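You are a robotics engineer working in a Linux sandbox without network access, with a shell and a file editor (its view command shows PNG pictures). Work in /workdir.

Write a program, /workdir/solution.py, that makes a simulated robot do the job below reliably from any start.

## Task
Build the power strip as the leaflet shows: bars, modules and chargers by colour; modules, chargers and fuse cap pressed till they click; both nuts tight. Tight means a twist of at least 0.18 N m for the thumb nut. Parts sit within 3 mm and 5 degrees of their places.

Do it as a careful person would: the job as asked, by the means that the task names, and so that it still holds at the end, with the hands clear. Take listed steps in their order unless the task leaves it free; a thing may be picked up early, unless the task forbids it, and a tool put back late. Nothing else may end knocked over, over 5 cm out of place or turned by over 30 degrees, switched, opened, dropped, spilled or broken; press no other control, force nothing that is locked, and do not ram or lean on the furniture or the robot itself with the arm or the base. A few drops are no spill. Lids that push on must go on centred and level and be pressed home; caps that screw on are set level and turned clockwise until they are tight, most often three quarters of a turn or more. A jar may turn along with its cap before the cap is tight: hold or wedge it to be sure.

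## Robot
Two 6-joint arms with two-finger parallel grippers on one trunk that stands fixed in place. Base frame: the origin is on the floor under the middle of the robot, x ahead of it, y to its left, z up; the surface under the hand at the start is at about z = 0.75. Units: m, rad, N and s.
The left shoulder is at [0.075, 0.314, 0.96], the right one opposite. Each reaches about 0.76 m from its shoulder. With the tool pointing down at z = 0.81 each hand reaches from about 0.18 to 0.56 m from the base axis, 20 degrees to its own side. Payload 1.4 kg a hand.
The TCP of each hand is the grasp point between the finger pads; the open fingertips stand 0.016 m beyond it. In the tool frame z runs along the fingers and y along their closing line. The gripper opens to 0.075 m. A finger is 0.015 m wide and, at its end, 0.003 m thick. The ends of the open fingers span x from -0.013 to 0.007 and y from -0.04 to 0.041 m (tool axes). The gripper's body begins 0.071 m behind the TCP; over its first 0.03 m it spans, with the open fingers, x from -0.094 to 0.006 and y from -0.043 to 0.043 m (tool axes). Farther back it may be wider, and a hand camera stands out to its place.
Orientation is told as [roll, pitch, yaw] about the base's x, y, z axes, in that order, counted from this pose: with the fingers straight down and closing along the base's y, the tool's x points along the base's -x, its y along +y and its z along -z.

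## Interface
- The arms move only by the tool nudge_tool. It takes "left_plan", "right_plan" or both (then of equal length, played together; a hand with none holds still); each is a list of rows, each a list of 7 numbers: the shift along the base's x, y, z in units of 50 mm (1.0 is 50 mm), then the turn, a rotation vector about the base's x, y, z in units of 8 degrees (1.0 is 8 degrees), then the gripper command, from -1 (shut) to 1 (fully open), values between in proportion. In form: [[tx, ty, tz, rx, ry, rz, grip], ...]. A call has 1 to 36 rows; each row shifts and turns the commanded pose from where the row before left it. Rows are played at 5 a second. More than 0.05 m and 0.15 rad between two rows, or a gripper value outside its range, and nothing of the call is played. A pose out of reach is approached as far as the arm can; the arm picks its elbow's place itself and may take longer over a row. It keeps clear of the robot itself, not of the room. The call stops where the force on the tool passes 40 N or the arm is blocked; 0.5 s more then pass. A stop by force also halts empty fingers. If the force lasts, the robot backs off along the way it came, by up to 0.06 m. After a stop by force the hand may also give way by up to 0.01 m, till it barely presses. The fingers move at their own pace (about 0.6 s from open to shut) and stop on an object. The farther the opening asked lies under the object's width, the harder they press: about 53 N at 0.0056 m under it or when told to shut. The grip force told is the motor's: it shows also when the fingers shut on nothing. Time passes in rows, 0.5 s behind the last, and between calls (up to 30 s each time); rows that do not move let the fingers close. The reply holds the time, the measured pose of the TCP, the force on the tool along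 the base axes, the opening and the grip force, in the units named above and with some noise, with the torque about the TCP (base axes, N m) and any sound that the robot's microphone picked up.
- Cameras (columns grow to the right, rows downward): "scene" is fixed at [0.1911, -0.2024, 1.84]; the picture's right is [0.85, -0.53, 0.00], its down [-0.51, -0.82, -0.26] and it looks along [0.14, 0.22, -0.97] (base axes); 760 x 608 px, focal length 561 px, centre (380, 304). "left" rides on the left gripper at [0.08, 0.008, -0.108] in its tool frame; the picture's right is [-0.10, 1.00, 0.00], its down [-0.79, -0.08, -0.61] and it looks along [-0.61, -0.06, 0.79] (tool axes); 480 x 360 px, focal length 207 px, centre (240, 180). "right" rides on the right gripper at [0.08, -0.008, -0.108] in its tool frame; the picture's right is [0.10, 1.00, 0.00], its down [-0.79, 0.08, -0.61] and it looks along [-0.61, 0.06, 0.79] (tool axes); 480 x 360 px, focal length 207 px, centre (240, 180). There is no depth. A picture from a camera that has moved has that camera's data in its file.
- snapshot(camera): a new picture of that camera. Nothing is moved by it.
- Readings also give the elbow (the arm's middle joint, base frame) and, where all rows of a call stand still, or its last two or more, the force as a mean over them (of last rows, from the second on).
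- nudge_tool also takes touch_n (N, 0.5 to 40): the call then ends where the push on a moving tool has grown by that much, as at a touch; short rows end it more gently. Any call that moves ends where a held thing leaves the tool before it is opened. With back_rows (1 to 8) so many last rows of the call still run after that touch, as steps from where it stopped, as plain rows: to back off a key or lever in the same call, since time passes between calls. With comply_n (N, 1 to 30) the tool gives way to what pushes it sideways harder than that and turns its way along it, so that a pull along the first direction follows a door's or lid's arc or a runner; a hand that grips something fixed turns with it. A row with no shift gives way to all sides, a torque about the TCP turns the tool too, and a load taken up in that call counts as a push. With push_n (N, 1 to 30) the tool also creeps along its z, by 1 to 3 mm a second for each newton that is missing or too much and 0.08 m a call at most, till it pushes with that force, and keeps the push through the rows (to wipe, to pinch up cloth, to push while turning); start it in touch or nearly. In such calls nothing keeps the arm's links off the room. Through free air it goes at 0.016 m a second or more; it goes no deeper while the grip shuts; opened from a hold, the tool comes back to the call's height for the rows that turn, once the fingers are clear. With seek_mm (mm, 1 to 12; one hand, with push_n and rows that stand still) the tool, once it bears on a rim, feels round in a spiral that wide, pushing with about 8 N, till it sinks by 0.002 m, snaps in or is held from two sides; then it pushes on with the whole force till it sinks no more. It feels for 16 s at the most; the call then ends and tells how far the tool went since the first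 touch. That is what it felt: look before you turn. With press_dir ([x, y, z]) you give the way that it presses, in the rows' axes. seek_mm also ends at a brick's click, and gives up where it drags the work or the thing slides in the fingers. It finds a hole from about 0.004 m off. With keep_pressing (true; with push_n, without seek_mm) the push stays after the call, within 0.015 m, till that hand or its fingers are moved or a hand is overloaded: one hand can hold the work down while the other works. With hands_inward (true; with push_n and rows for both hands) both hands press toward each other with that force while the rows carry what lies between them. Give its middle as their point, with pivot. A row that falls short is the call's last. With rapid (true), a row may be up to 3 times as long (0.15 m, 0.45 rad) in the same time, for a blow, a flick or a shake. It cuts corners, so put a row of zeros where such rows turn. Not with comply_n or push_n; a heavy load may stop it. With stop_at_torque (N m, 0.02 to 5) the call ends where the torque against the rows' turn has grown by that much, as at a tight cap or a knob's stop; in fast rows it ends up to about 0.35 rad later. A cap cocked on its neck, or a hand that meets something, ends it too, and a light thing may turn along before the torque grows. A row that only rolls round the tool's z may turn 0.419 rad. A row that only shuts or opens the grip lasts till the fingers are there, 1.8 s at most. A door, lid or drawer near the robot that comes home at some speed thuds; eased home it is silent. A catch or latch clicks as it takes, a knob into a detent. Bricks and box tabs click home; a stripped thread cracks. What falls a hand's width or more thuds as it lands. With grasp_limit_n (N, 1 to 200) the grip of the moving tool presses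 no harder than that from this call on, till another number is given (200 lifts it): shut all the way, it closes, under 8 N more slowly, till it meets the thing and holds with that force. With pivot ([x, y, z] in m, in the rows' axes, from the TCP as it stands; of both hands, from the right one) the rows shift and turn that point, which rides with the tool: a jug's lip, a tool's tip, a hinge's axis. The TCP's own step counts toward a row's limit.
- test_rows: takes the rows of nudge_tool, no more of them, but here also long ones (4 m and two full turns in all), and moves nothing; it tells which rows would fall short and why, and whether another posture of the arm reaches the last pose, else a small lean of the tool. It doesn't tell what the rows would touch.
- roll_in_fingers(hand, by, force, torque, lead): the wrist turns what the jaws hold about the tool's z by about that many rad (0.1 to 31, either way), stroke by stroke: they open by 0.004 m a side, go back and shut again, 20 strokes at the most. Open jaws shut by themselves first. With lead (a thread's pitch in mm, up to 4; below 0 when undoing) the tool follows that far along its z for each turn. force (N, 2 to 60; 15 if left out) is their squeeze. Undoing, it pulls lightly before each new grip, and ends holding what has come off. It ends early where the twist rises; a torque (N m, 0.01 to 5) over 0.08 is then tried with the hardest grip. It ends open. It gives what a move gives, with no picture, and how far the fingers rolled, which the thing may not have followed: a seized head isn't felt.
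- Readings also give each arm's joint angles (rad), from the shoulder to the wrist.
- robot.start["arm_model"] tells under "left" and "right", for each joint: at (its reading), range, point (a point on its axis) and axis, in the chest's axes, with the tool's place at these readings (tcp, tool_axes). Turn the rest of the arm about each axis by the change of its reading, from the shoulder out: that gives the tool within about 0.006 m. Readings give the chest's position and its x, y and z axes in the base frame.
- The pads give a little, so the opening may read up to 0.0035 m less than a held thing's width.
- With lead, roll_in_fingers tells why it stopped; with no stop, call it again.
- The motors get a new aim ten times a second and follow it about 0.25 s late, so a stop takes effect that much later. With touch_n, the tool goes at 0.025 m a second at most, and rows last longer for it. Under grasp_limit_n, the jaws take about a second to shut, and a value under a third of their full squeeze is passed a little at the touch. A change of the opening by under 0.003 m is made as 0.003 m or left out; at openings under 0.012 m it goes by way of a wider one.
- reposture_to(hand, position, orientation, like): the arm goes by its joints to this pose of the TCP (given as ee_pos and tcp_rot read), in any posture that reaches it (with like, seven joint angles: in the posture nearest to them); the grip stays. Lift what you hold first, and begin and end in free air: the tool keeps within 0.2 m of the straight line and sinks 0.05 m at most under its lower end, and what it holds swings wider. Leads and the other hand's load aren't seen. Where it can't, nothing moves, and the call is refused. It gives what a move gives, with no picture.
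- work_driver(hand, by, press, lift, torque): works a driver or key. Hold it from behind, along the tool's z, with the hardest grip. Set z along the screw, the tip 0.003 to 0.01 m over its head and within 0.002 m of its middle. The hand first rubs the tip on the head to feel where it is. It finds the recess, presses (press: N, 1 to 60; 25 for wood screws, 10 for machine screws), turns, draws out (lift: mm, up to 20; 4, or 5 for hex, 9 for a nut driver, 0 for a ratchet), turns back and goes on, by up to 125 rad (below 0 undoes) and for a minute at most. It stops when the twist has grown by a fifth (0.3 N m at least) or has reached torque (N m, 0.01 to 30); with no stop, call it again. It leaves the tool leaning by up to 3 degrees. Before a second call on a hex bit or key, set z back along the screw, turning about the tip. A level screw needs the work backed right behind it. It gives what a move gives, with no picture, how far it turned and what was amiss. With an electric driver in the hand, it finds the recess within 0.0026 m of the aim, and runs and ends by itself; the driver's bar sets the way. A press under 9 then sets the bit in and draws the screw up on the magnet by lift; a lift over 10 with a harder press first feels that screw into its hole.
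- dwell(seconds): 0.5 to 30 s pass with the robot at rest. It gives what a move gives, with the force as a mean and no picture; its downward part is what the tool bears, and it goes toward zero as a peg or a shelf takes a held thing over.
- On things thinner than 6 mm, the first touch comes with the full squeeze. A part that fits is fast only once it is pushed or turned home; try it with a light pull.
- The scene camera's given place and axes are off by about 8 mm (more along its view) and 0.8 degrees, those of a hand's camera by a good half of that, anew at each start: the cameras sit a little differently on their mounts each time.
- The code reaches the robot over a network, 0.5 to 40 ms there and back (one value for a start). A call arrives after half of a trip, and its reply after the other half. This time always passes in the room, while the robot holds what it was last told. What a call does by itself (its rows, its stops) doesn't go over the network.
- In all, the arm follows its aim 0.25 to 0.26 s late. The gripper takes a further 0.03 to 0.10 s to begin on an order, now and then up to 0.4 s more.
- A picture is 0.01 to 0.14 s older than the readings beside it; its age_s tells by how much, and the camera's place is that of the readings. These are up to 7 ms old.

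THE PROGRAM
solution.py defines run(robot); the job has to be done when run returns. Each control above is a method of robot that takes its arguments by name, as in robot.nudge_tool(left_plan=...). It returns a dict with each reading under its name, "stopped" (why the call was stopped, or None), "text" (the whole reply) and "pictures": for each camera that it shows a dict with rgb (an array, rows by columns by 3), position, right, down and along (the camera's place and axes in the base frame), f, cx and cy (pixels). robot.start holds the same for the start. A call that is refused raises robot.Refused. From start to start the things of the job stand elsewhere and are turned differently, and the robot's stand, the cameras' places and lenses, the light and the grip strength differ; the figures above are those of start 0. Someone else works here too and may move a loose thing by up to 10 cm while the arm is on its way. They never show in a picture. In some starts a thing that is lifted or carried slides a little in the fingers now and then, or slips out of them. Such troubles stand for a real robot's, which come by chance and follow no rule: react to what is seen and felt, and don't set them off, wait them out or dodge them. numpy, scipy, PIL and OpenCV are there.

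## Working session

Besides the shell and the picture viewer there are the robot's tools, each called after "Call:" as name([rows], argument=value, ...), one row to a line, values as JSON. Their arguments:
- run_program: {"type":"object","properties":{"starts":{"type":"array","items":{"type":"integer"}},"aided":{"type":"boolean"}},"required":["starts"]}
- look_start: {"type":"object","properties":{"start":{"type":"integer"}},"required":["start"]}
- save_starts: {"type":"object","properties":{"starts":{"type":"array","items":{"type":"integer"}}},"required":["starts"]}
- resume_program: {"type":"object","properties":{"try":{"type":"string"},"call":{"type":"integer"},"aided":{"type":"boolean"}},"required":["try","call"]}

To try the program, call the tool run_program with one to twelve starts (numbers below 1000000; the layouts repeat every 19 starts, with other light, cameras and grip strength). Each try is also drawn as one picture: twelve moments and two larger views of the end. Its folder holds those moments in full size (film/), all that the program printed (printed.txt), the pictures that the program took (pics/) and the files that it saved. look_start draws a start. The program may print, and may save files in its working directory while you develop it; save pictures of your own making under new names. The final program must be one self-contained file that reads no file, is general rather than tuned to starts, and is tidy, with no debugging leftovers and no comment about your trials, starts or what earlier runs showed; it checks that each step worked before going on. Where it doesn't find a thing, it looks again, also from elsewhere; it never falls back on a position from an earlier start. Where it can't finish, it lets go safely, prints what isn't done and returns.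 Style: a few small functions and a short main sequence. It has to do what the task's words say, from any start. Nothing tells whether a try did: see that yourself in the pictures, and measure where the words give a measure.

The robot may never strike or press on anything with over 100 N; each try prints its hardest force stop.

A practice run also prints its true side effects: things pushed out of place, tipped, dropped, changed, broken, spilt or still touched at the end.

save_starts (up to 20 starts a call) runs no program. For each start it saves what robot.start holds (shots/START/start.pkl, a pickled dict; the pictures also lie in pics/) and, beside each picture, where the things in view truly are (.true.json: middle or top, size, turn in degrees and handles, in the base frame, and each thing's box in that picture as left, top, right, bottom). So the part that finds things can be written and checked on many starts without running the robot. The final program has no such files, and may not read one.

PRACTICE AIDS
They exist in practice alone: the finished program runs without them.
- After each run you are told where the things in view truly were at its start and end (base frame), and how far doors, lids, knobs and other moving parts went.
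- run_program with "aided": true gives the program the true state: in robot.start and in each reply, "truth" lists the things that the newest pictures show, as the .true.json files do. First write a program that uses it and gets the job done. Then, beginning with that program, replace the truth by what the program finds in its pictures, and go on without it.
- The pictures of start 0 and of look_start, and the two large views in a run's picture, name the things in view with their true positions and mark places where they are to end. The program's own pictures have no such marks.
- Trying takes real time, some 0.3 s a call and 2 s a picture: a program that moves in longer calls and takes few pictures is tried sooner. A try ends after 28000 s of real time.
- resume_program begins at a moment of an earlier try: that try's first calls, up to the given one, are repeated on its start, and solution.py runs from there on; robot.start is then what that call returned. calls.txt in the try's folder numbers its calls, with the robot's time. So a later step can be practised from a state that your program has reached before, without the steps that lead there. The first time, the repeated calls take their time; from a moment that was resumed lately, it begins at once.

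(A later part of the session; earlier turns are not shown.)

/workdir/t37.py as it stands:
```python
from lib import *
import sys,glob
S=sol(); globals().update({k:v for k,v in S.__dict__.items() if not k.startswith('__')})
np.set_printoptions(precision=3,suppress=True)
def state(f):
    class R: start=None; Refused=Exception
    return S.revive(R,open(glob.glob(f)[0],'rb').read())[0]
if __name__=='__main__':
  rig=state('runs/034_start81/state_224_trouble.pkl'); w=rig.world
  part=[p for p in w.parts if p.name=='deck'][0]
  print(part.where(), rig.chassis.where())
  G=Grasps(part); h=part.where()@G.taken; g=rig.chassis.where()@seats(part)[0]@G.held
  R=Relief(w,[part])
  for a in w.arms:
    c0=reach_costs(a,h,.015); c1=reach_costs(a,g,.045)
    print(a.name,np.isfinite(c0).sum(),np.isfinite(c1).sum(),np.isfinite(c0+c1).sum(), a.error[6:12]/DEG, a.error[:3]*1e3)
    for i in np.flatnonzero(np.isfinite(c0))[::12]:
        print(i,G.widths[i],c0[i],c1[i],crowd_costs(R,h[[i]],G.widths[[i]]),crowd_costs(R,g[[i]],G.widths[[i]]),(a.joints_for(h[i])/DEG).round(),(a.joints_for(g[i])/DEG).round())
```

Call:
run_program(starts=[212,216,83,102,64,136,22,60], aided=true)

```text
start 212: the program crashed; ended at 196 s after 119 calls; force stops 0; side effects: none; picture: runs/051_start212/film.png
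truly, at the start (base frame, m): strip chassis middle [0.438, 0.021, 0.784], turned -87.0 degrees; brown bus bar middle [0.546, 0.212, 0.761], turned -87.0 degrees; green bus bar middle [0.61, 0.211, 0.751], turned -87.0 degrees; blue bus bar middle [0.513, 0.21, 0.761], turned -87.0 degrees; module deck middle [0.567, -0.182, 0.766], turned -87.0 degrees; face plate middle [0.303, 0.011, 0.764], turned -85.0 degrees; end block middle [0.323, -0.413, 0.76], turned -152.0 degrees; end block middle [0.485, -0.289, 0.76], turned -168.0 degrees; cartridge fuse middle [0.448, 0.357, 0.769], turned -87.0 degrees; fuse module middle [0.372, 0.393, 0.766], turned -97.0 degrees; lamp module middle [0.371, 0.267, 0.765], turned -87.0 degrees; white socket module middle [0.275, 0.397, 0.764], turned 56.0 degrees; red socket module middle [0.443, 0.289, 0.764], turned -91.0 degrees; blue socket module middle [0.3, 0.26, 0.764], turned -51.0 degrees; usb module middle [0.449, 0.505, 0.764], turned 151.0 degrees; thumb nut middle [0.349, -0.251, 0.758], turned 94.0 degrees
truly, at the end (base frame, m): strip chassis middle [0.438, 0.021, 0.784], turned -87.0 degrees; brown bus bar middle [0.546, 0.212, 0.761], turned -87.0 degrees; green bus bar middle [0.437, 0.023, 0.767], turned -87.0 degrees; blue bus bar middle [0.513, 0.21, 0.761], turned -87.0 degrees; module deck middle [0.567, -0.182, 0.766], turned -87.0 degrees; face plate middle [0.303, 0.011, 0.764], turned -85.0 degrees; end block middle [0.323, -0.413, 0.76], turned -152.0 degrees; end block middle [0.485, -0.289, 0.76], turned -168.0 degrees; cartridge fuse middle [0.448, 0.357, 0.769], turned -87.0 degrees; fuse module middle [0.372, 0.393, 0.766], turned -97.0 degrees; lamp module middle [0.371, 0.267, 0.765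], turned -87.0 degrees; white socket module middle [0.275, 0.397, 0.764], turned 56.0 degrees; red socket module middle [0.443, 0.289, 0.764], turned -91.0 degrees; blue socket module middle [0.3, 0.26, 0.764], turned -51.0 degrees; thumb nut middle [0.349, -0.251, 0.758], turned 94.0 degrees; thumb nut middle [0.345, -0.304, 0.758], turned 135.0 degrees
True
Traceback (most recent call last):
  File "solution.py", line 2110, in run
    raise SystemError('experiment')
SystemError: experiment

start 216: the program crashed; ended at 248 s after 144 calls; force stops 0; side effects: none; picture: runs/051_start216/film.png
truly, at the start (base frame, m): strip chassis middle [0.329, 0.059, 0.784], turned 95.0 degrees; brown bus bar middle [0.446, 0.262, 0.761], turned -87.0 degrees; green bus bar middle [0.508, 0.271, 0.751], turned -84.0 degrees; blue bus bar middle [0.413, 0.26, 0.761], turned -87.0 degrees; module deck middle [0.468, -0.128, 0.766], turned -90.0 degrees; face plate middle [0.205, 0.063, 0.764], turned -84.0 degrees; end block middle [0.411, -0.397, 0.76], turned 22.0 degrees; end block middle [0.33, -0.439, 0.76], turned -177.0 degrees; cartridge fuse middle [0.348, 0.407, 0.769], turned -87.0 degrees; fuse module middle [0.279, 0.428, 0.766], turned -88.0 degrees; lamp module middle [0.287, 0.339, 0.765], turned -89.0 degrees; white socket module middle [0.184, 0.451, 0.764], turned -32.0 degrees; red socket module middle [0.35, 0.302, 0.764], turned 4.0 degrees; blue socket module middle [0.189, 0.339, 0.764], turned -72.0 degrees; usb module middle [0.416, 0.461, 0.764], turned -100.0 degrees; thumb nut middle [0.381, -0.219, 0.758], turned -110.0 degrees
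truly, at the end (base frame, m): strip chassis middle [0.329, 0.059, 0.784], turned 95.0 degrees; brown bus bar middle [0.446, 0.262, 0.761], turned -87.0 degrees; green bus bar middle [0.329, 0.06, 0.767], turned -85.0 degrees; blue bus bar middle [0.413, 0.26, 0.761], turned -87.0 degrees; module deck middle [0.468, -0.128, 0.766], turned -90.0 degrees; face plate middle [0.205, 0.063, 0.764], turned -84.0 degrees; end block middle [0.411, -0.397, 0.76], turned 22.0 degrees; end block middle [0.33, -0.439, 0.76], turned -177.0 degrees; cartridge fuse middle [0.348, 0.407, 0.769], turned -87.0 degrees; fuse module middle [0.279, 0.428, 0.766], turned -88.0 degrees; lamp module middle [0.287, 0.339, 0.765], turned -89.0 degrees; white socket module middle [0.184, 0.451, 0.764], turned -32.0 degrees; red socket module middle [0.35, 0.302, 0.764], turned 4.0 degrees; blue socket module middle [0.189, 0.339, 0.764], turned -72.0 degrees; usb module middle [0.416, 0.461, 0.764], turned -100.0 degrees; thumb nut middle [0.381, -0.219, 0.758], turned -110.0 degrees
green bar: the fingers did not close on it
green bar: it is not where it was
True
Traceback (most recent call last):
  File "solution.py", line 2110, in run
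    raise SystemError('experiment')
SystemError: experiment

start 83: the program crashed; ended at 259 s after 172 calls; force stops 0; side effects: none; picture: runs/051_start83/film.png
truly, at the start (base frame, m): strip chassis middle [0.329, 0.059, 0.784], turned 95.0 degrees; brown bus bar middle [0.446, 0.262, 0.761], turned -87.0 degrees; green bus bar middle [0.508, 0.271, 0.751], turned -84.0 degrees; blue bus bar middle [0.413, 0.26, 0.761], turned -87.0 degrees; module deck middle [0.468, -0.128, 0.766], turned -90.0 degrees; face plate middle [0.205, 0.063, 0.764], turned -84.0 degrees; end block middle [0.411, -0.397, 0.76], turned 22.0 degrees; end block middle [0.33, -0.439, 0.76], turned -177.0 degrees; cartridge fuse middle [0.348, 0.407, 0.769], turned -87.0 degrees; fuse module middle [0.279, 0.428, 0.766], turned -88.0 degrees; lamp module middle [0.287, 0.339, 0.765], turned -89.0 degrees; white socket module middle [0.184, 0.451, 0.764], turned -32.0 degrees; red socket module middle [0.35, 0.302, 0.764], turned 4.0 degrees; blue socket module middle [0.189, 0.339, 0.764], turned -72.0 degrees; usb module middle [0.416, 0.461, 0.764], turned -100.0 degrees; thumb nut middle [0.381, -0.219, 0.758], turned -110.0 degrees
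truly, at the end (base frame, m): strip chassis middle [0.329, 0.059, 0.784], turned 95.0 degrees; brown bus bar middle [0.446, 0.262, 0.761], turned -87.0 degrees; green bus bar middle [0.329, 0.059, 0.767], turned -85.0 degrees; blue bus bar middle [0.413, 0.26, 0.761], turned -87.0 degrees; module deck middle [0.468, -0.128, 0.766], turned -90.0 degrees; face plate middle [0.205, 0.063, 0.764], turned -84.0 degrees; end block middle [0.411, -0.397, 0.76], turned 22.0 degrees; end block middle [0.33, -0.439, 0.76], turned -177.0 degrees; cartridge fuse middle [0.348, 0.407, 0.769], turned -87.0 degrees; fuse module middle [0.279, 0.428, 0.766], turned -88.0 degrees; lamp module middle [0.287, 0.339, 0.765], turned -89.0 degrees; white socket module middle [0.184, 0.451, 0.764], turned -32.0 degrees; red socket module middle [0.35, 0.302, 0.764], turned 4.0 degrees; usb module middle [0.416, 0.461, 0.764], turned -100.0 degrees; thumb nut middle [0.203, -0.232, 0.758], turned -19.0 degrees; fuse cap middle [0.277, 0.525, 0.762], turned 22.0 degrees
green bar: the fingers did not close on it
green bar: it is not where it was
True
Traceback (most recent call last):
  File "solution.py", line 2110, in run
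    raise SystemError('experiment')
SystemError: experiment

start 102: the program crashed; ended at 193 s after 112 calls; force stops 0; side effects: none; picture: runs/051_start102/film.png
truly, at the start (base frame, m): strip chassis middle [0.329, 0.059, 0.784], turned 95.0 degrees; brown bus bar middle [0.446, 0.262, 0.761], turned -87.0 degrees; green bus bar middle [0.508, 0.271, 0.751], turned -84.0 degrees; blue bus bar middle [0.413, 0.26, 0.761], turned -87.0 degrees; module deck middle [0.468, -0.128, 0.766], turned -89.0 degrees; face plate middle [0.205, 0.063, 0.764], turned -84.0 degrees; end block middle [0.411, -0.397, 0.76], turned 22.0 degrees; end block middle [0.33, -0.438, 0.76], turned -177.0 degrees; cartridge fuse middle [0.348, 0.407, 0.769], turned -87.0 degrees; fuse module middle [0.279, 0.428, 0.766], turned -87.0 degrees; lamp module middle [0.287, 0.339, 0.765], turned -89.0 degrees; white socket module middle [0.184, 0.451, 0.764], turned -32.0 degrees; red socket module middle [0.35, 0.302, 0.764], turned 4.0 degrees; blue socket module middle [0.189, 0.339, 0.764], turned -72.0 degrees; usb module middle [0.416, 0.461, 0.764], turned -100.0 degrees; thumb nut middle [0.381, -0.219, 0.758], turned -110.0 degrees
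truly, at the end (base frame, m): strip chassis middle [0.329, 0.059, 0.784], turned 95.0 degrees; brown bus bar middle [0.446, 0.262, 0.761], turned -87.0 degrees; green bus bar middle [0.329, 0.06, 0.767], turned -85.0 degrees; blue bus bar middle [0.413, 0.26, 0.761], turned -87.0 degrees; module deck middle [0.468, -0.128, 0.766], turned -89.0 degrees; face plate middle [0.205, 0.063, 0.764], turned -84.0 degrees; end block middle [0.411, -0.397, 0.76], turned 22.0 degrees; end block middle [0.33, -0.438, 0.76], turned -177.0 degrees; cartridge fuse middle [0.348, 0.407, 0.769], turned -87.0 degrees; fuse module middle [0.279, 0.428, 0.766], turned -87.0 degrees; lamp module middle [0.287, 0.339, 0.765], turned -89.0 degrees; white socket module middle [0.184, 0.451, 0.764], turned -32.0 degrees; red socket module middle [0.35, 0.302, 0.764], turned 4.0 degrees; usb module middle [0.416, 0.461, 0.764], turned -100.0 degrees; thumb nut middle [0.381, -0.219, 0.758], turned -110.0 degrees; fuse cap middle [0.277, 0.525, 0.762], turned 22.0 degrees
True
Traceback (most recent call last):
  File "solution.py", line 2110, in run
    raise SystemError('experiment')
SystemError: experiment

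start 64: the program crashed; ended at 196 s after 113 calls; force stops 0; side effects: none; picture: runs/051_start64/film.png
truly, at the start (base frame, m): strip chassis middle [0.329, 0.059, 0.784], turned 95.0 degrees; brown bus bar middle [0.446, 0.262, 0.761], turned -87.0 degrees; green bus bar middle [0.508, 0.271, 0.751], turned -84.0 degrees; blue bus bar middle [0.413, 0.26, 0.761], turned -87.0 degrees; module deck middle [0.468, -0.128, 0.766], turned -90.0 degrees; face plate middle [0.205, 0.063, 0.764], turned -84.0 degrees; end block middle [0.411, -0.397, 0.76], turned 22.0 degrees; end block middle [0.33, -0.439, 0.76], turned -177.0 degrees; cartridge fuse middle [0.348, 0.407, 0.769], turned -87.0 degrees; fuse module middle [0.279, 0.428, 0.766], turned -88.0 degrees; lamp module middle [0.287, 0.339, 0.765], turned -89.0 degrees; white socket module middle [0.184, 0.451, 0.764], turned -32.0 degrees; red socket module middle [0.35, 0.302, 0.764], turned 4.0 degrees; blue socket module middle [0.189, 0.339, 0.764], turned -72.0 degrees; usb module middle [0.416, 0.461, 0.764], turned -100.0 degrees; thumb nut middle [0.381, -0.219, 0.758], turned -110.0 degrees
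truly, at the end (base frame, m): strip chassis middle [0.329, 0.059, 0.784], turned 95.0 degrees; brown bus bar middle [0.446, 0.262, 0.761], turned -87.0 degrees; green bus bar middle [0.329, 0.06, 0.767], turned -85.0 degrees; blue bus bar middle [0.413, 0.26, 0.761], turned -87.0 degrees; module deck middle [0.468, -0.128, 0.766], turned -90.0 degrees; face plate middle [0.205, 0.063, 0.764], turned -84.0 degrees; end block middle [0.411, -0.397, 0.76], turned 22.0 degrees; end block middle [0.33, -0.439, 0.76], turned -177.0 degrees; cartridge fuse middle [0.348, 0.407, 0.769], turned -87.0 degrees; fuse module middle [0.279, 0.428, 0.766], turned -88.0 degrees; lamp module middle [0.287, 0.339, 0.765], turned -89.0 degrees; white socket module middle [0.184, 0.451, 0.764], turned -32.0 degrees; red socket module middle [0.35, 0.302, 0.764], turned 4.0 degrees; blue socket module middle [0.189, 0.339, 0.764], turned -72.0 degrees; usb module middle [0.416, 0.461, 0.764], turned -100.0 degrees; thumb nut middle [0.381, -0.219, 0.758], turned -110.0 degrees
True
Traceback (most recent call last):
  File "solution.py", line 2110, in run
    raise SystemError('experiment')
SystemError: experiment

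start 136: the program crashed; ended at 237 s after 155 calls; force stops 0; side effects: none; picture: runs/051_start136/film.png
truly, at the start (base frame, m): strip chassis middle [0.438, 0.021, 0.784], turned -87.0 degrees; brown bus bar middle [0.546, 0.212, 0.761], turned -87.0 degrees; green bus bar middle [0.61, 0.211, 0.751], turned -87.0 degrees; blue bus bar middle [0.513, 0.21, 0.761], turned -87.0 degrees; module deck middle [0.567, -0.182, 0.766], turned -87.0 degrees; face plate middle [0.303, 0.011, 0.764], turned -85.0 degrees; end block middle [0.323, -0.413, 0.76], turned -152.0 degrees; end block middle [0.485, -0.289, 0.76], turned -168.0 degrees; cartridge fuse middle [0.448, 0.357, 0.769], turned -87.0 degrees; fuse module middle [0.372, 0.393, 0.766], turned -97.0 degrees; lamp module middle [0.371, 0.267, 0.765], turned -87.0 degrees; white socket module middle [0.275, 0.397, 0.764], turned 56.0 degrees; red socket module middle [0.443, 0.289, 0.764], turned -91.0 degrees; blue socket module middle [0.3, 0.26, 0.764], turned -51.0 degrees; usb module middle [0.449, 0.505, 0.764], turned 151.0 degrees; thumb nut middle [0.349, -0.251, 0.758], turned 94.0 degrees
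truly, at the end (base frame, m): strip chassis middle [0.438, 0.021, 0.784], turned -87.0 degrees; brown bus bar middle [0.546, 0.212, 0.761], turned -87.0 degrees; green bus bar middle [0.438, 0.022, 0.767], turned -87.0 degrees; blue bus bar middle [0.513, 0.21, 0.761], turned -87.0 degrees; module deck middle [0.567, -0.182, 0.766], turned -87.0 degrees; face plate middle [0.303, 0.011, 0.764], turned -85.0 degrees; end block middle [0.323, -0.413, 0.76], turned -152.0 degrees; end block middle [0.485, -0.289, 0.76], turned -168.0 degrees; cartridge fuse middle [0.448, 0.357, 0.769], turned -87.0 degrees; fuse module middle [0.372, 0.393, 0.766], turned -97.0 degrees; lamp module middle [0.371, 0.267, 0.765], turned -87.0 degrees; white socket module middle [0.275, 0.397, 0.764], turned 56.0 degrees; red socket module middle [0.443, 0.289, 0.764], turned -91.0 degrees; blue socket module middle [0.3, 0.26, 0.764], turned -51.0 degrees; usb module middle [0.449, 0.505, 0.764], turned 151.0 degrees; thumb nut middle [0.349, -0.251, 0.758], turned 94.0 degrees
green bar: the arm was stopped
True
Traceback (most recent call last):
  File "solution.py", line 2110, in run
    raise SystemError('experiment')
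SystemError: experiment

start 22: the program crashed; ended at 298 s after 322 calls; force stops 0; side effects: none; picture: runs/051_start22/film.png
truly, at the start (base frame, m): strip chassis middle [0.438, 0.021, 0.784], turned -87.0 degrees; brown bus bar middle [0.546, 0.212, 0.761], turned -87.0 degrees; green bus bar middle [0.61, 0.211, 0.751], turned -87.0 degrees; blue bus bar middle [0.513, 0.21, 0.761], turned -87.0 degrees; module deck middle [0.567, -0.182, 0.766], turned -87.0 degrees; face plate middle [0.303, 0.011, 0.764], turned -85.0 degrees; end block middle [0.323, -0.413, 0.76], turned -152.0 degrees; end block middle [0.485, -0.289, 0.76], turned -168.0 degrees; cartridge fuse middle [0.448, 0.357, 0.769], turned -87.0 degrees; fuse module middle [0.372, 0.393, 0.766], turned -97.0 degrees; lamp module middle [0.371, 0.267, 0.765], turned -87.0 degrees; white socket module middle [0.275, 0.397, 0.764], turned 56.0 degrees; red socket module middle [0.443, 0.289, 0.764], turned -91.0 degrees; blue socket module middle [0.3, 0.26, 0.764], turned -51.0 degrees; usb module middle [0.449, 0.505, 0.764], turned 151.0 degrees; thumb nut middle [0.349, -0.251, 0.758], turned 94.0 degrees
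truly, at the end (base frame, m): strip chassis middle [0.438, 0.021, 0.784], turned -87.0 degrees; brown bus bar middle [0.546, 0.212, 0.761], turned -87.0 degrees; green bus bar middle [0.438, 0.023, 0.767], turned -87.0 degrees; blue bus bar middle [0.513, 0.21, 0.761], turned -87.0 degrees; module deck middle [0.567, -0.182, 0.766], turned -87.0 degrees; face plate middle [0.303, 0.011, 0.764], turned -85.0 degrees; end block middle [0.323, -0.413, 0.76], turned -152.0 degrees; end block middle [0.485, -0.289, 0.76], turned -168.0 degrees; cartridge fuse middle [0.448, 0.357, 0.769], turned -87.0 degrees; fuse module middle [0.372, 0.393, 0.766], turned -97.0 degrees; lamp module middle [0.371, 0.267, 0.765], turned -87.0 degrees; white socket module middle [0.275, 0.397, 0.764], turned 56.0 degrees; red socket module middle [0.443, 0.289, 0.764], turned -91.0 degrees; blue socket module middle [0.3, 0.26, 0.764], turned -51.0 degrees; usb module middle [0.449, 0.505, 0.764], turned 151.0 degrees; thumb nut middle [0.349, -0.251, 0.758], turned 94.0 degrees
green bar: it does not go in
True
Traceback (most recent call last):
  File "solution.py", line 2110, in run
    raise SystemError('experiment')
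SystemError: experiment

start 60: the program crashed; ended at 197 s after 125 calls; force stops 0; side effects: none; picture: runs/051_start60/film.png
truly, at the start (base frame, m): strip chassis middle [0.438, 0.021, 0.784], turned -87.0 degrees; brown bus bar middle [0.546, 0.212, 0.761], turned -87.0 degrees; green bus bar middle [0.61, 0.211, 0.751], turned -87.0 degrees; blue bus bar middle [0.513, 0.21, 0.761], turned -87.0 degrees; module deck middle [0.567, -0.182, 0.766], turned -87.0 degrees; face plate middle [0.303, 0.011, 0.764], turned -85.0 degrees; end block middle [0.323, -0.413, 0.76], turned -152.0 degrees; end block middle [0.485, -0.289, 0.76], turned -168.0 degrees; cartridge fuse middle [0.448, 0.357, 0.769], turned -87.0 degrees; fuse module middle [0.372, 0.393, 0.766], turned -97.0 degrees; lamp module middle [0.371, 0.267, 0.765], turned -87.0 degrees; white socket module middle [0.275, 0.397, 0.764], turned 56.0 degrees; red socket module middle [0.443, 0.289, 0.764], turned -91.0 degrees; blue socket module middle [0.3, 0.26, 0.764], turned -51.0 degrees; usb module middle [0.449, 0.505, 0.764], turned 151.0 degrees; thumb nut middle [0.349, -0.251, 0.758], turned 94.0 degrees
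truly, at the end (base frame, m): strip chassis middle [0.438, 0.021, 0.784], turned -87.0 degrees; brown bus bar middle [0.546, 0.212, 0.761], turned -87.0 degrees; green bus bar middle [0.437, 0.023, 0.767], turned -87.0 degrees; blue bus bar middle [0.513, 0.21, 0.761], turned -87.0 degrees; module deck middle [0.567, -0.182, 0.766], turned -87.0 degrees; face plate middle [0.303, 0.011, 0.764], turned -85.0 degrees; end block middle [0.323, -0.413, 0.76], turned -152.0 degrees; end block middle [0.485, -0.289, 0.76], turned -168.0 degrees; cartridge fuse middle [0.448, 0.357, 0.769], turned -87.0 degrees; fuse module middle [0.372, 0.393, 0.766], turned -97.0 degrees; lamp module middle [0.371, 0.267, 0.765], turned -87.0 degrees; white socket module middle [0.275, 0.397, 0.764], turned 56.0 degrees; red socket module middle [0.443, 0.289, 0.764], turned -91.0 degrees; blue socket module middle [0.3, 0.26, 0.764], turned -51.0 degrees; usb module middle [0.449, 0.505, 0.764], turned 151.0 degrees; thumb nut middle [0.349, -0.251, 0.758], turned 94.0 degrees
True
Traceback (most recent call last):
  File "solution.py", line 2110, in run
    raise SystemError('experiment')
SystemError: experiment
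```

```bash
cd /workdir && export OMP_NUM_THREADS=1; for r in 216 83 102 136 212; do echo == $r; ./st 051_start$r 'install green bar' 70 'guess|discover|shot|route|see|miss' 125 | awk '/G: 200/{f=1} {a[NR]=$0} f&&!d{d=NR} END{for(i=d-9;i<=d+2;i++)print a[i]}'; done
```

```text
== 216
#55 138.4 l 3 at [504.8 319.2 768.3] lag [7.8 0.4 -8.3] F [-3.3 -1.7 4. ] w 32.0 felt [-14.2 -2.7 -3.2 -0.6 3. 0.4]
#56 139.4 l 2 at [505.8 319.3 768.8] lag [11. 0.3 -6.1] F [-3. -0.4 2.9] w 32.0 felt [-15.7 -1.9 -2.2 -0.4 3.4 0.6]
#57 140.3 l 2 at [506.3 319.4 768.8] lag [15.2 0.6 -4. ] F [-2.1 0.6 1.5] w 32.0 felt [-17.7 -1.5 -0.4 -0.2 3.8 0.7]
#58 141.3 l 2 at [507.5 319.2 769. ] lag [18.5 0.9 -2.8] F [-2.1 -1.1 2.9] w 32.0 felt [-23.1 -2.7 -5.6 -0.5 5.2 0.6]
#59 142.3 l 2 at [508. 319.3 769. ] lag [21.9 1.4 -1.7] F [-1.8 -1.7 3.7] w 32.0 felt [-28.2 -3.5 -9.1 -0.7 6.2 0.7]
#60 143.2 l 2 at [508.8 319.2 768.8] lag [24.9 1.5 -0.2] F [-2.6 -0.4 2.6] w 32.0 felt [-29.4 -2.9 -7.4 -0.6 6.3 0.7]
#61 144.2 l 2 at [528.9 319. 771.5] lag [8.2 1.8 -0.9] F [0.1 -0.4 2. ] w 32.0 felt [-12.7 -3. -5.6 -0.5 2.6 0.3]
#62 145.3 l 3 at [530.7 318.2 770.5] lag [-10.3 -1.2 -13.5] F [0. -0.3 3.3] w 31.6
 TRUE green bar est [511.1 275.2 751. ] 91.5 true {[0.525, 0.272, 0.751], 'yaw': -89.0, 'tilt': 90}
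#64 146.7 l 2 {G: 200} at [525. 318.3 770.1] lag [-4.6 -0.9 -12.5] F [-1.5 -0.1 2.1] w 0.0
TROUBLE green bar: the fingers did not close on it
KEEP 64 trouble RSS 324 cpu 56
== 83
#55 136.8 l 2 at [506.3 316. 769. ] lag [5.7 0.9 -11.4] F [-2.2 -1.2 4.6] w 32.0 felt [-13. -3.5 -1.7 -0.6 2.8 0.5]
#56 137.8 l 2 at [506.4 316. 769.1] lag [8.5 0.1 -8.6] F [-0.6 0. 5. ] w 32.0 felt [-16.6 -2.9 -5.7 -0.8 3.8 0.9]
#57 138.8 l 2 at [506.9 316.2 769. ] lag [14.7 0.4 -6.3] F [-2.5 -0.7 3.7] w 32.1 felt [-20.6 -2.5 -4.4 -0.5 4.5 0.7]
#58 139.7 l 2 at [508.3 316.3 768.9] lag [17.8 0.4 -3.7] F [-5.2 -1.7 5.2] w 32.1 felt [-26.4 -3.5 -11.3 -0.8 5.9 0.5]
#59 140.7 l 2 at [508.5 316.2 769.2] lag [21.8 -0.7 -2.2] F [-3. -0.9 4.2] w 32.1 felt [-28.7 -1.8 -10. -0.6 6.3 0.7]
#60 141.6 l 2 at [509.3 316.4 769.3] lag [24.9 0.1 -1.1] F [-2.3 -0.3 3.1] w 32.1 felt [-30. -2.1 -7.9 -0.4 6.6 0.6]
#61 142.5 l 2 at [532.3 315.5 770.9] lag [5.1 1.6 -0.6] F [2.6 -0.9 -0.9] w 31.9
#62 143.7 l 3 at [532.6 315.3 768.9] lag [-10.2 -1.6 -12.7] F [-1.1 -0.8 3.6] w 31.9
 TRUE green bar est [511.1 271.6 750.7] 96.2 true {[0.528, 0.272, 0.751], 'yaw': -89.0, 'tilt': 90}
#64 145.0 l 2 {G: 200} at [529.8 316. 767. ] lag [-7.4 -1.9 -10.9] F [-0.4 -0.2 3.9] w 0.0
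TROUBLE green bar: the fingers did not close on it
KEEP 64 trouble RSS 323 cpu 53
== 102
#51 130.8 l 3 at [503.9 316.7 776.1] lag [-0. 0.1 -4.6] F [-0.3 0.1 0.4] w 32.1
#53 131.8 l 2 at [504.4 316.8 768.5] lag [-0.1 0.6 -5.8] F [2.6 -0.4 2. ] w 32.1
#54 132.7 l 2 at [504.2 316.3 767.9] lag [-0.4 -1.3 -11.1] F [-0.8 0.4 3.6] w 32.1
#55 133.7 l 2 at [504.8 317. 767.9] lag [8.3 0.1 -8.6] F [-3.4 -0.1 3.8] w 32.1 felt [-14.1 -2.4 -2.2 -0.5 2.8 0.6]
#56 134.6 l 2 at [506. 316.6 768.2] lag [12.8 -0.2 -3.8] F [-1.7 0.5 4. ] w 32.2 felt [-19.2 -2.2 -7.7 -0.6 4.2 0.4]
#57 135.5 l 2 at [506. 316.8 768.4] lag [17.1 0.6 -2.6] F [-0.8 -1.6 3.1] w 32.2 felt [-21.9 -2.7 -6.3 -0.6 4.5 0.2]
#58 136.4 l 2 at [518.8 316.2 769.4] lag [7.6 0.6 -2.8] F [-1.6 -0.9 0.8] w 32.1 felt [-9. -1.2 0.3 -0.1 1.8 0.3]
#59 137.6 l 3 at [521.9 315.3 767.4] lag [-9.7 -0.8 -11.7] F [1.1 0.4 3.5] w 31.9
 TRUE green bar est [519.1 272.4 751.1] 92.9 true {[0.518, 0.272, 0.751], 'yaw': -87.0, 'tilt': 90}
#61 138.9 l 2 {G: 200} at [517.6 314.9 766. ] lag [-5.3 -0.3 -11.1] F [-0.1 -0.3 4.7] w 16.9
#62 140.8 l 7 at [516.5 314.7 792.1] lag [4.2 1. 6.4] F [0. -0.9 -0.5] w 16.9
 TRUE green bar est [520.5 272.4 777.6] 95.0 true {[0.519, 0.272, 0.776], 'yaw': -85.0, 'tilt': 91}
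== 136
#53 124.9 l 2 at [604.9 255.9 775.6] lag [2.6 0.7 4.5] F [-4.2 0. 0.2] w 27.0
#55 126.1 l 2 at [605.6 256.8 775.8] lag [1.1 -0.5 3.7] F [0.8 0.4 -0.2] w 27.0
#56 127.0 l 2 at [605.7 256.9 767. ] lag [-0.8 -2.7 -2.4] F [-0.2 -0.4 0.1] w 27.0
#57 128.0 l 2 at [605.5 256.7 766.2] lag [-6.7 0.6 -9.9] F [0. -0.6 1.1] w 27.0
#58 128.9 l 2 at [608.8 256.6 766.8] lag [-0.8 1.3 -5.9] F [-2.8 0.2 0.7] w 27.0
#59 129.9 l 2 at [609.3 256.8 767.2] lag [1.4 0.8 -3.2] F [0.7 0.3 1.7] w 27.0
#60 130.8 l 2 at [611.9 256.9 767.4] lag [2.9 2.4 -1.3] F [-1.5 -0.1 0.1] w 27.0
#61 132.0 l 3 at [611.3 257. 766.5] lag [-11.8 3.4 -17.6] F [1.3 0.3 3.8] w 27.0
 TRUE green bar est [609.7 211.1 751.4] 93.4 true {[0.612, 0.211, 0.751], 'yaw': -87.0, 'tilt': 90}
#63 133.3 l 2 {G: 200} at [607.2 258.8 764.4] lag [-8.8 3. -16.7] F [-1.7 -0. 2.8] w 17.0
#65 134.7 l 7 at [607.7 257.7 789.2] lag [0. 0.2 -0.1] F [-0.1 -0.2 0. ] w 0.0 stopped in row 5 (left hand): the held thing l
TROUBLE green bar: the arm was stopped
== 212
#55 125.6 l 2 at [604.1 258.4 774.4] lag [1.9 -2.2 4.2] F [-1.6 -0.6 0.9] w 27.0 felt [-4.5 2.8 -8.7 0.4 1.2 -0. ]
#56 126.5 l 2 at [603.9 256.1 778.8] lag [1.5 -1.4 3. ] F [-0.8 -0.2 -0.6] w 27.0
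#57 127.5 l 2 at [605.8 257.5 778.2] lag [0.3 0.2 0.2] F [2.6 0.3 0.1] w 27.0
#58 128.5 l 2 at [603.8 256.6 764.2] lag [0.5 -0.3 -0.8] F [1.1 1. 3. ] w 27.0 felt [-9.6 2.8 -13.9 0.9 2.1 0.4]
#59 129.4 l 2 at [603.4 257.1 764.1] lag [-6.1 1.9 -8.7] F [-1.5 -0.9 0.5] w 27.0
#60 130.4 l 2 at [604.2 257.4 764.4] lag [2.3 1. -1.8] F [-1.2 -0.1 -0.2] w 27.0
#61 131.4 l 2 at [609.8 257.7 765.3] lag [0.6 0.7 -1.3] F [5.3 1.1 1.3] w 27.0
#62 132.6 l 3 at [608.8 258. 764. ] lag [-10.3 3.1 -16.9] F [3. -0.6 3.2] w 27.0
 TRUE green bar est [608.3 212.2 751.6] 93.5 true {[0.61, 0.211, 0.751], 'yaw': -87.0, 'tilt': 90}
#64 133.9 l 2 {G: 200} at [605.9 258.1 763.7] lag [-8.4 2.7 -16.3] F [-0.7 0.1 2.9] w 17.0
#65 135.9 l 7 at [603.4 257.5 792.8] lag [0.8 -0.3 0.3] F [-1.1 1.1 -0.6] w 17.0
 TRUE green bar est [605.1 211.4 780.7] 93.2 true {[0.606, 0.212, 0.778], 'yaw': -87.0, 'tilt': 91}
```

```bash
cd /workdir && export OMP_NUM_THREADS=1 && cat runs/048*/printed.txt runs/049*/printed.txt | cut -c1-150 | head -50; python3 t72.py 051; grep -h "G: \|grasp_limit" runs/034_start83/log.txt | sed -n 8,16p | cut -c1-170
```

```text
{} EXC TypeError('not all arguments converted during string formatting')
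{'along': 0} EXC TypeError('not all arguments converted during string formatting')
{'al': 45, 'pi': 0, 'ro': 0, 'sq': 8, 'pr': 6, 'af': None, 'rx': False} z768.5 F5 up-0.7 17.5 17.5 lost
{'al': 45, 'pi': 0, 'ro': 0, 'sq': 30, 'pr': 6, 'af': None, 'rx': False} z767.4 F6 up-0.9 17.2 17.2 17.2 lost
{'squeeze': 200} EXC TypeError('not all arguments converted during string formatting')
{'after': 200} EXC TypeError('not all arguments converted during string formatting')
{'al': 45, 'pi': 0, 'ro': 0, 'sq': 15, 'pr': 2, 'af': None, 'rx': False} z767.5 F2 up-0.5 17.5 lost
{'al': 45, 'pi': 0, 'ro': 0, 'sq': 15, 'pr': 15, 'af': None, 'rx': False} z765.9 F16 up-1.2 17.9 17.5 14.8 lost
{'relax': True} EXC TypeError('not all arguments converted during string formatting')
{'roll': 3} EXC TypeError('not all arguments converted during string formatting')
{'roll': -3} EXC TypeError('not all arguments converted during string formatting')
{'pitch': 30} EXC TypeError('not all arguments converted during string formatting')
{'pitch': -30} EXC Trouble('the arm was stopped')
{'along': 0, 'squeeze': 200} EXC TypeError('not all arguments converted during string formatting')
{'al': 0, 'pi': 0, 'ro': 0, 'sq': 6, 'pr': 6, 'af': None, 'rx': False} z765.8 F4 up-0.2 17.9 17.9 14.4 lost
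{} z767.4 F6 up-0.8 17.5 17.5 17.5 17.5 17.5 17.5 17.5 17.5 HELD([0.776, 0.779], 91)
{'along': 0} z766.1 F6 up-1.6 17.5 17.5 17.5 17.5 17.5 17.5 17.5 17.5 HELD([0.778, 0.783], 95)
{'squeeze': 8} z767.1 F6 up-1.1 18.3 lost
{'squeeze': 30} z767.4 F6 up-0.4 17.2 17.2 17.2 17.2 17.2 17.2 17.2 17.2 HELD([0.776, 0.782], 96)
{'squeeze': 200} z767.0 F5 up-0.4 16.8 16.8 16.8 16.8 16.8 16.8 16.8 16.8 HELD([0.778, 0.784], 98)
{'after': 200} z767.0 F6 up-0.3 17.5 16.8 lost
{'press': 2} z767.7 F2 up-0.6 17.5 17.5 17.5 17.5 17.5 17.5 17.5 17.5 HELD([0.778, 0.783], 97)
{'press': 15} z766.1 F15 up-1.0 22.2 9.0 lost
{'relax': True} z768.0 F6 up-0.9 17.5 17.5 17.5 17.5 17.5 17.5 17.5 17.5 17.5 HELD([0.777, 0.783], 97)
{'roll': 3} z770.0 F6 up1.8 9.4 0.0 lost
{'roll': -3} z766.6 F6 up-3.6 17.5 17.5 17.5 17.5 17.5 17.5 17.5 17.5 HELD([0.777, 0.783], 99)
{'pitch': 30} z768.7 F7 up-0.5 17.2 17.2 17.2 17.2 17.2 17.5 17.5 17.5 HELD([0.75, 0.799], 99)
{'pitch': -30} z766.1 F5 up-0.6 17.5 17.5 17.5 17.5 17.5 17.5 17.5 17.5 HELD([0.756, 0.793], 95)
{'along': 0, 'squeeze': 200} z766.6 F6 up-0.8 17.2 17.2 17.2 17.2 17.2 17.2 17.2 17.2 HELD([0.777, 0.784], 100)
{'along': 0, 'squeeze': 6} z766.3 F4 up-0.9 21.8 0.0 lost
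{} z767.9 F7 up-0.3 17.5 17.5 17.5 17.5 17.5 17.5 17.5 17.5 HELD([0.777, 0.782], 98)
{'along': 0} z766.4 F6 up-0.6 17.5 17.5 lost
{'squeeze': 8} z766.9 F7 up-0.8 19.1 0.0 lost
{'squeeze': 30} z767.4 F5 up-0.6 17.2 17.2 17.2 17.2 17.2 17.2 17.2 17.2 HELD([0.778, 0.785], 99)
{'squeeze': 200} z767.3 F5 up-0.4 16.8 16.8 16.8 16.8 16.8 16.8 16.8 16.8 HELD([0.777, 0.783], 99)
{'after': 200} z767.4 F6 up-0.2 17.5 16.8 lost
{'press': 2} z768.1 F1 up-0.4 17.5 17.5 17.5 17.5 17.5 17.5 17.5 17.5 HELD([0.774, 0.784], 96)
{'press': 15} z765.9 F15 up-1.1 22.6 0.0 lost
{'relax': True} z767.8 F6 up-1.1 17.5 17.5 17.5 lost
{'roll': 3} z771.1 F6 up1.9 7.8 0.0 lost
{'roll': -3} z766.5 F6 up-4.0 17.5 17.5 17.5 17.5 17.5 17.5 17.5 17.5 HELD([0.777, 0.783], 97)
{'pitch': 30} z768.6 F5 up-1.0 17.5 17.5 17.5 17.5 17.5 17.5 17.5 17.5 HELD([0.75, 0.797], 92)
{'pitch': -30} z766.3 F6 up-0.6 17.2 17.2 17.5 17.2 lost([0.75, 0.795], 98)
{'along': 0, 'squeeze': 200} z766.2 F5 up-0.7 17.2 16.8 16.8 16.8 16.8 16.8 16.8 16.8 HELD([0.776, 0.783], 100)
{'along': 0, 'squeeze': 6} z766.4 F5 up-0.9 21.8 1.2 lost
051_start102 L7 green x 522 z 767.4 outer up 3.3 pitch -0 along -42 16.9 16.9 16.9 way
051_start136 L3 green x 611 z 766.5 outer up 5.3 pitch -0 along 46 17.0 0.0! TRO
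051_start136 L3 green x 612 z 766.4 outer up 5.1 pitch -0 along 47 17.0 17.0 17.0 way
051_start212 L3 green x 609 z 764.0 outer up 4.1 pitch -0 along 46 17.0 17.0 17.0 way
051_start216 L7 green x 531 z 770.5 outer up 5.9 pitch -1 along -41 0.0 TRO
051_start216 L7 green x 548 z 767.6 outer up 3.1 pitch -0 along -44 17.2 17.2 16.8 way
051_start22 L3 green x 615 z 766.3 outer up 5.6 pitch -0 along 45 17.1 17.1 17.1 way
051_start60 L3 green x 609 z 764.1 outer up 3.8 pitch -0 along 46 17.2 17.2 16.8 way
051_start64 L7 green x 513 z 765.3 outer up 2.2 pitch -1 along -43 16.9 16.9 16.9 way
051_start83 L7 green x 533 z 768.9 outer up 6.6 pitch -1 along -41 0.0 TRO
051_start83 L7 green x 571 z 767.1 outer up 3.2 pitch -1 along 48 17.0 16.9 16.9 way
#147 263.4 l 2 {'grasp_limit_n': 15} at [499.6 314.3 767.6] lag [ -4.6  -5.1 -17.2] F [-0.1 -0.4  5.7] w 17.4
#149 266.4 l 2 {'grasp_limit_n': 200} at [500.6 314.7 783.9] lag [ 0.1 -0.2  0. ] F [-0.5  0.3  0.1] w 15.2
#168 296.8 l 2 {'grasp_limit_n': 15} at [498.8 320.8 767.9] lag [ -7.9   1.4 -19.1] F [-0.4  0.4  5.2] w 17.5
#170 299.8 l 2 {'grasp_limit_n': 200} at [500.8 320.1 783.7] lag [ 0.  -0.2 -0.1] F [-0.1  0.1  0.3] w 15.0
#189 332.9 l 2 {'grasp_limit_n': 15} at [498.9 318.8 767.5] lag [ -9.1  -4.1 -19.2] F [ 0.  -0.4  6.6] w 17.4
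#191 335.4 l 2 {'grasp_limit_n': 200} at [500.4 318.6 783.4] lag [-0.2  0.2 -0.1] F [-0.4 -0.3  0.2] w 15.0
#209 367.8 l 2 {'grasp_limit_n': 15} at [499.  321.3 770.6] lag [-11.   -1.4 -21.4] F [-0.7  0.3  8.6] w 17.3
#211 370.4 l 2 {'grasp_limit_n': 200} at [498.7 319.9 782.5] lag [ 0.  -0.1  0.2] F [0.1 0.1 0.1] w 15.0
```

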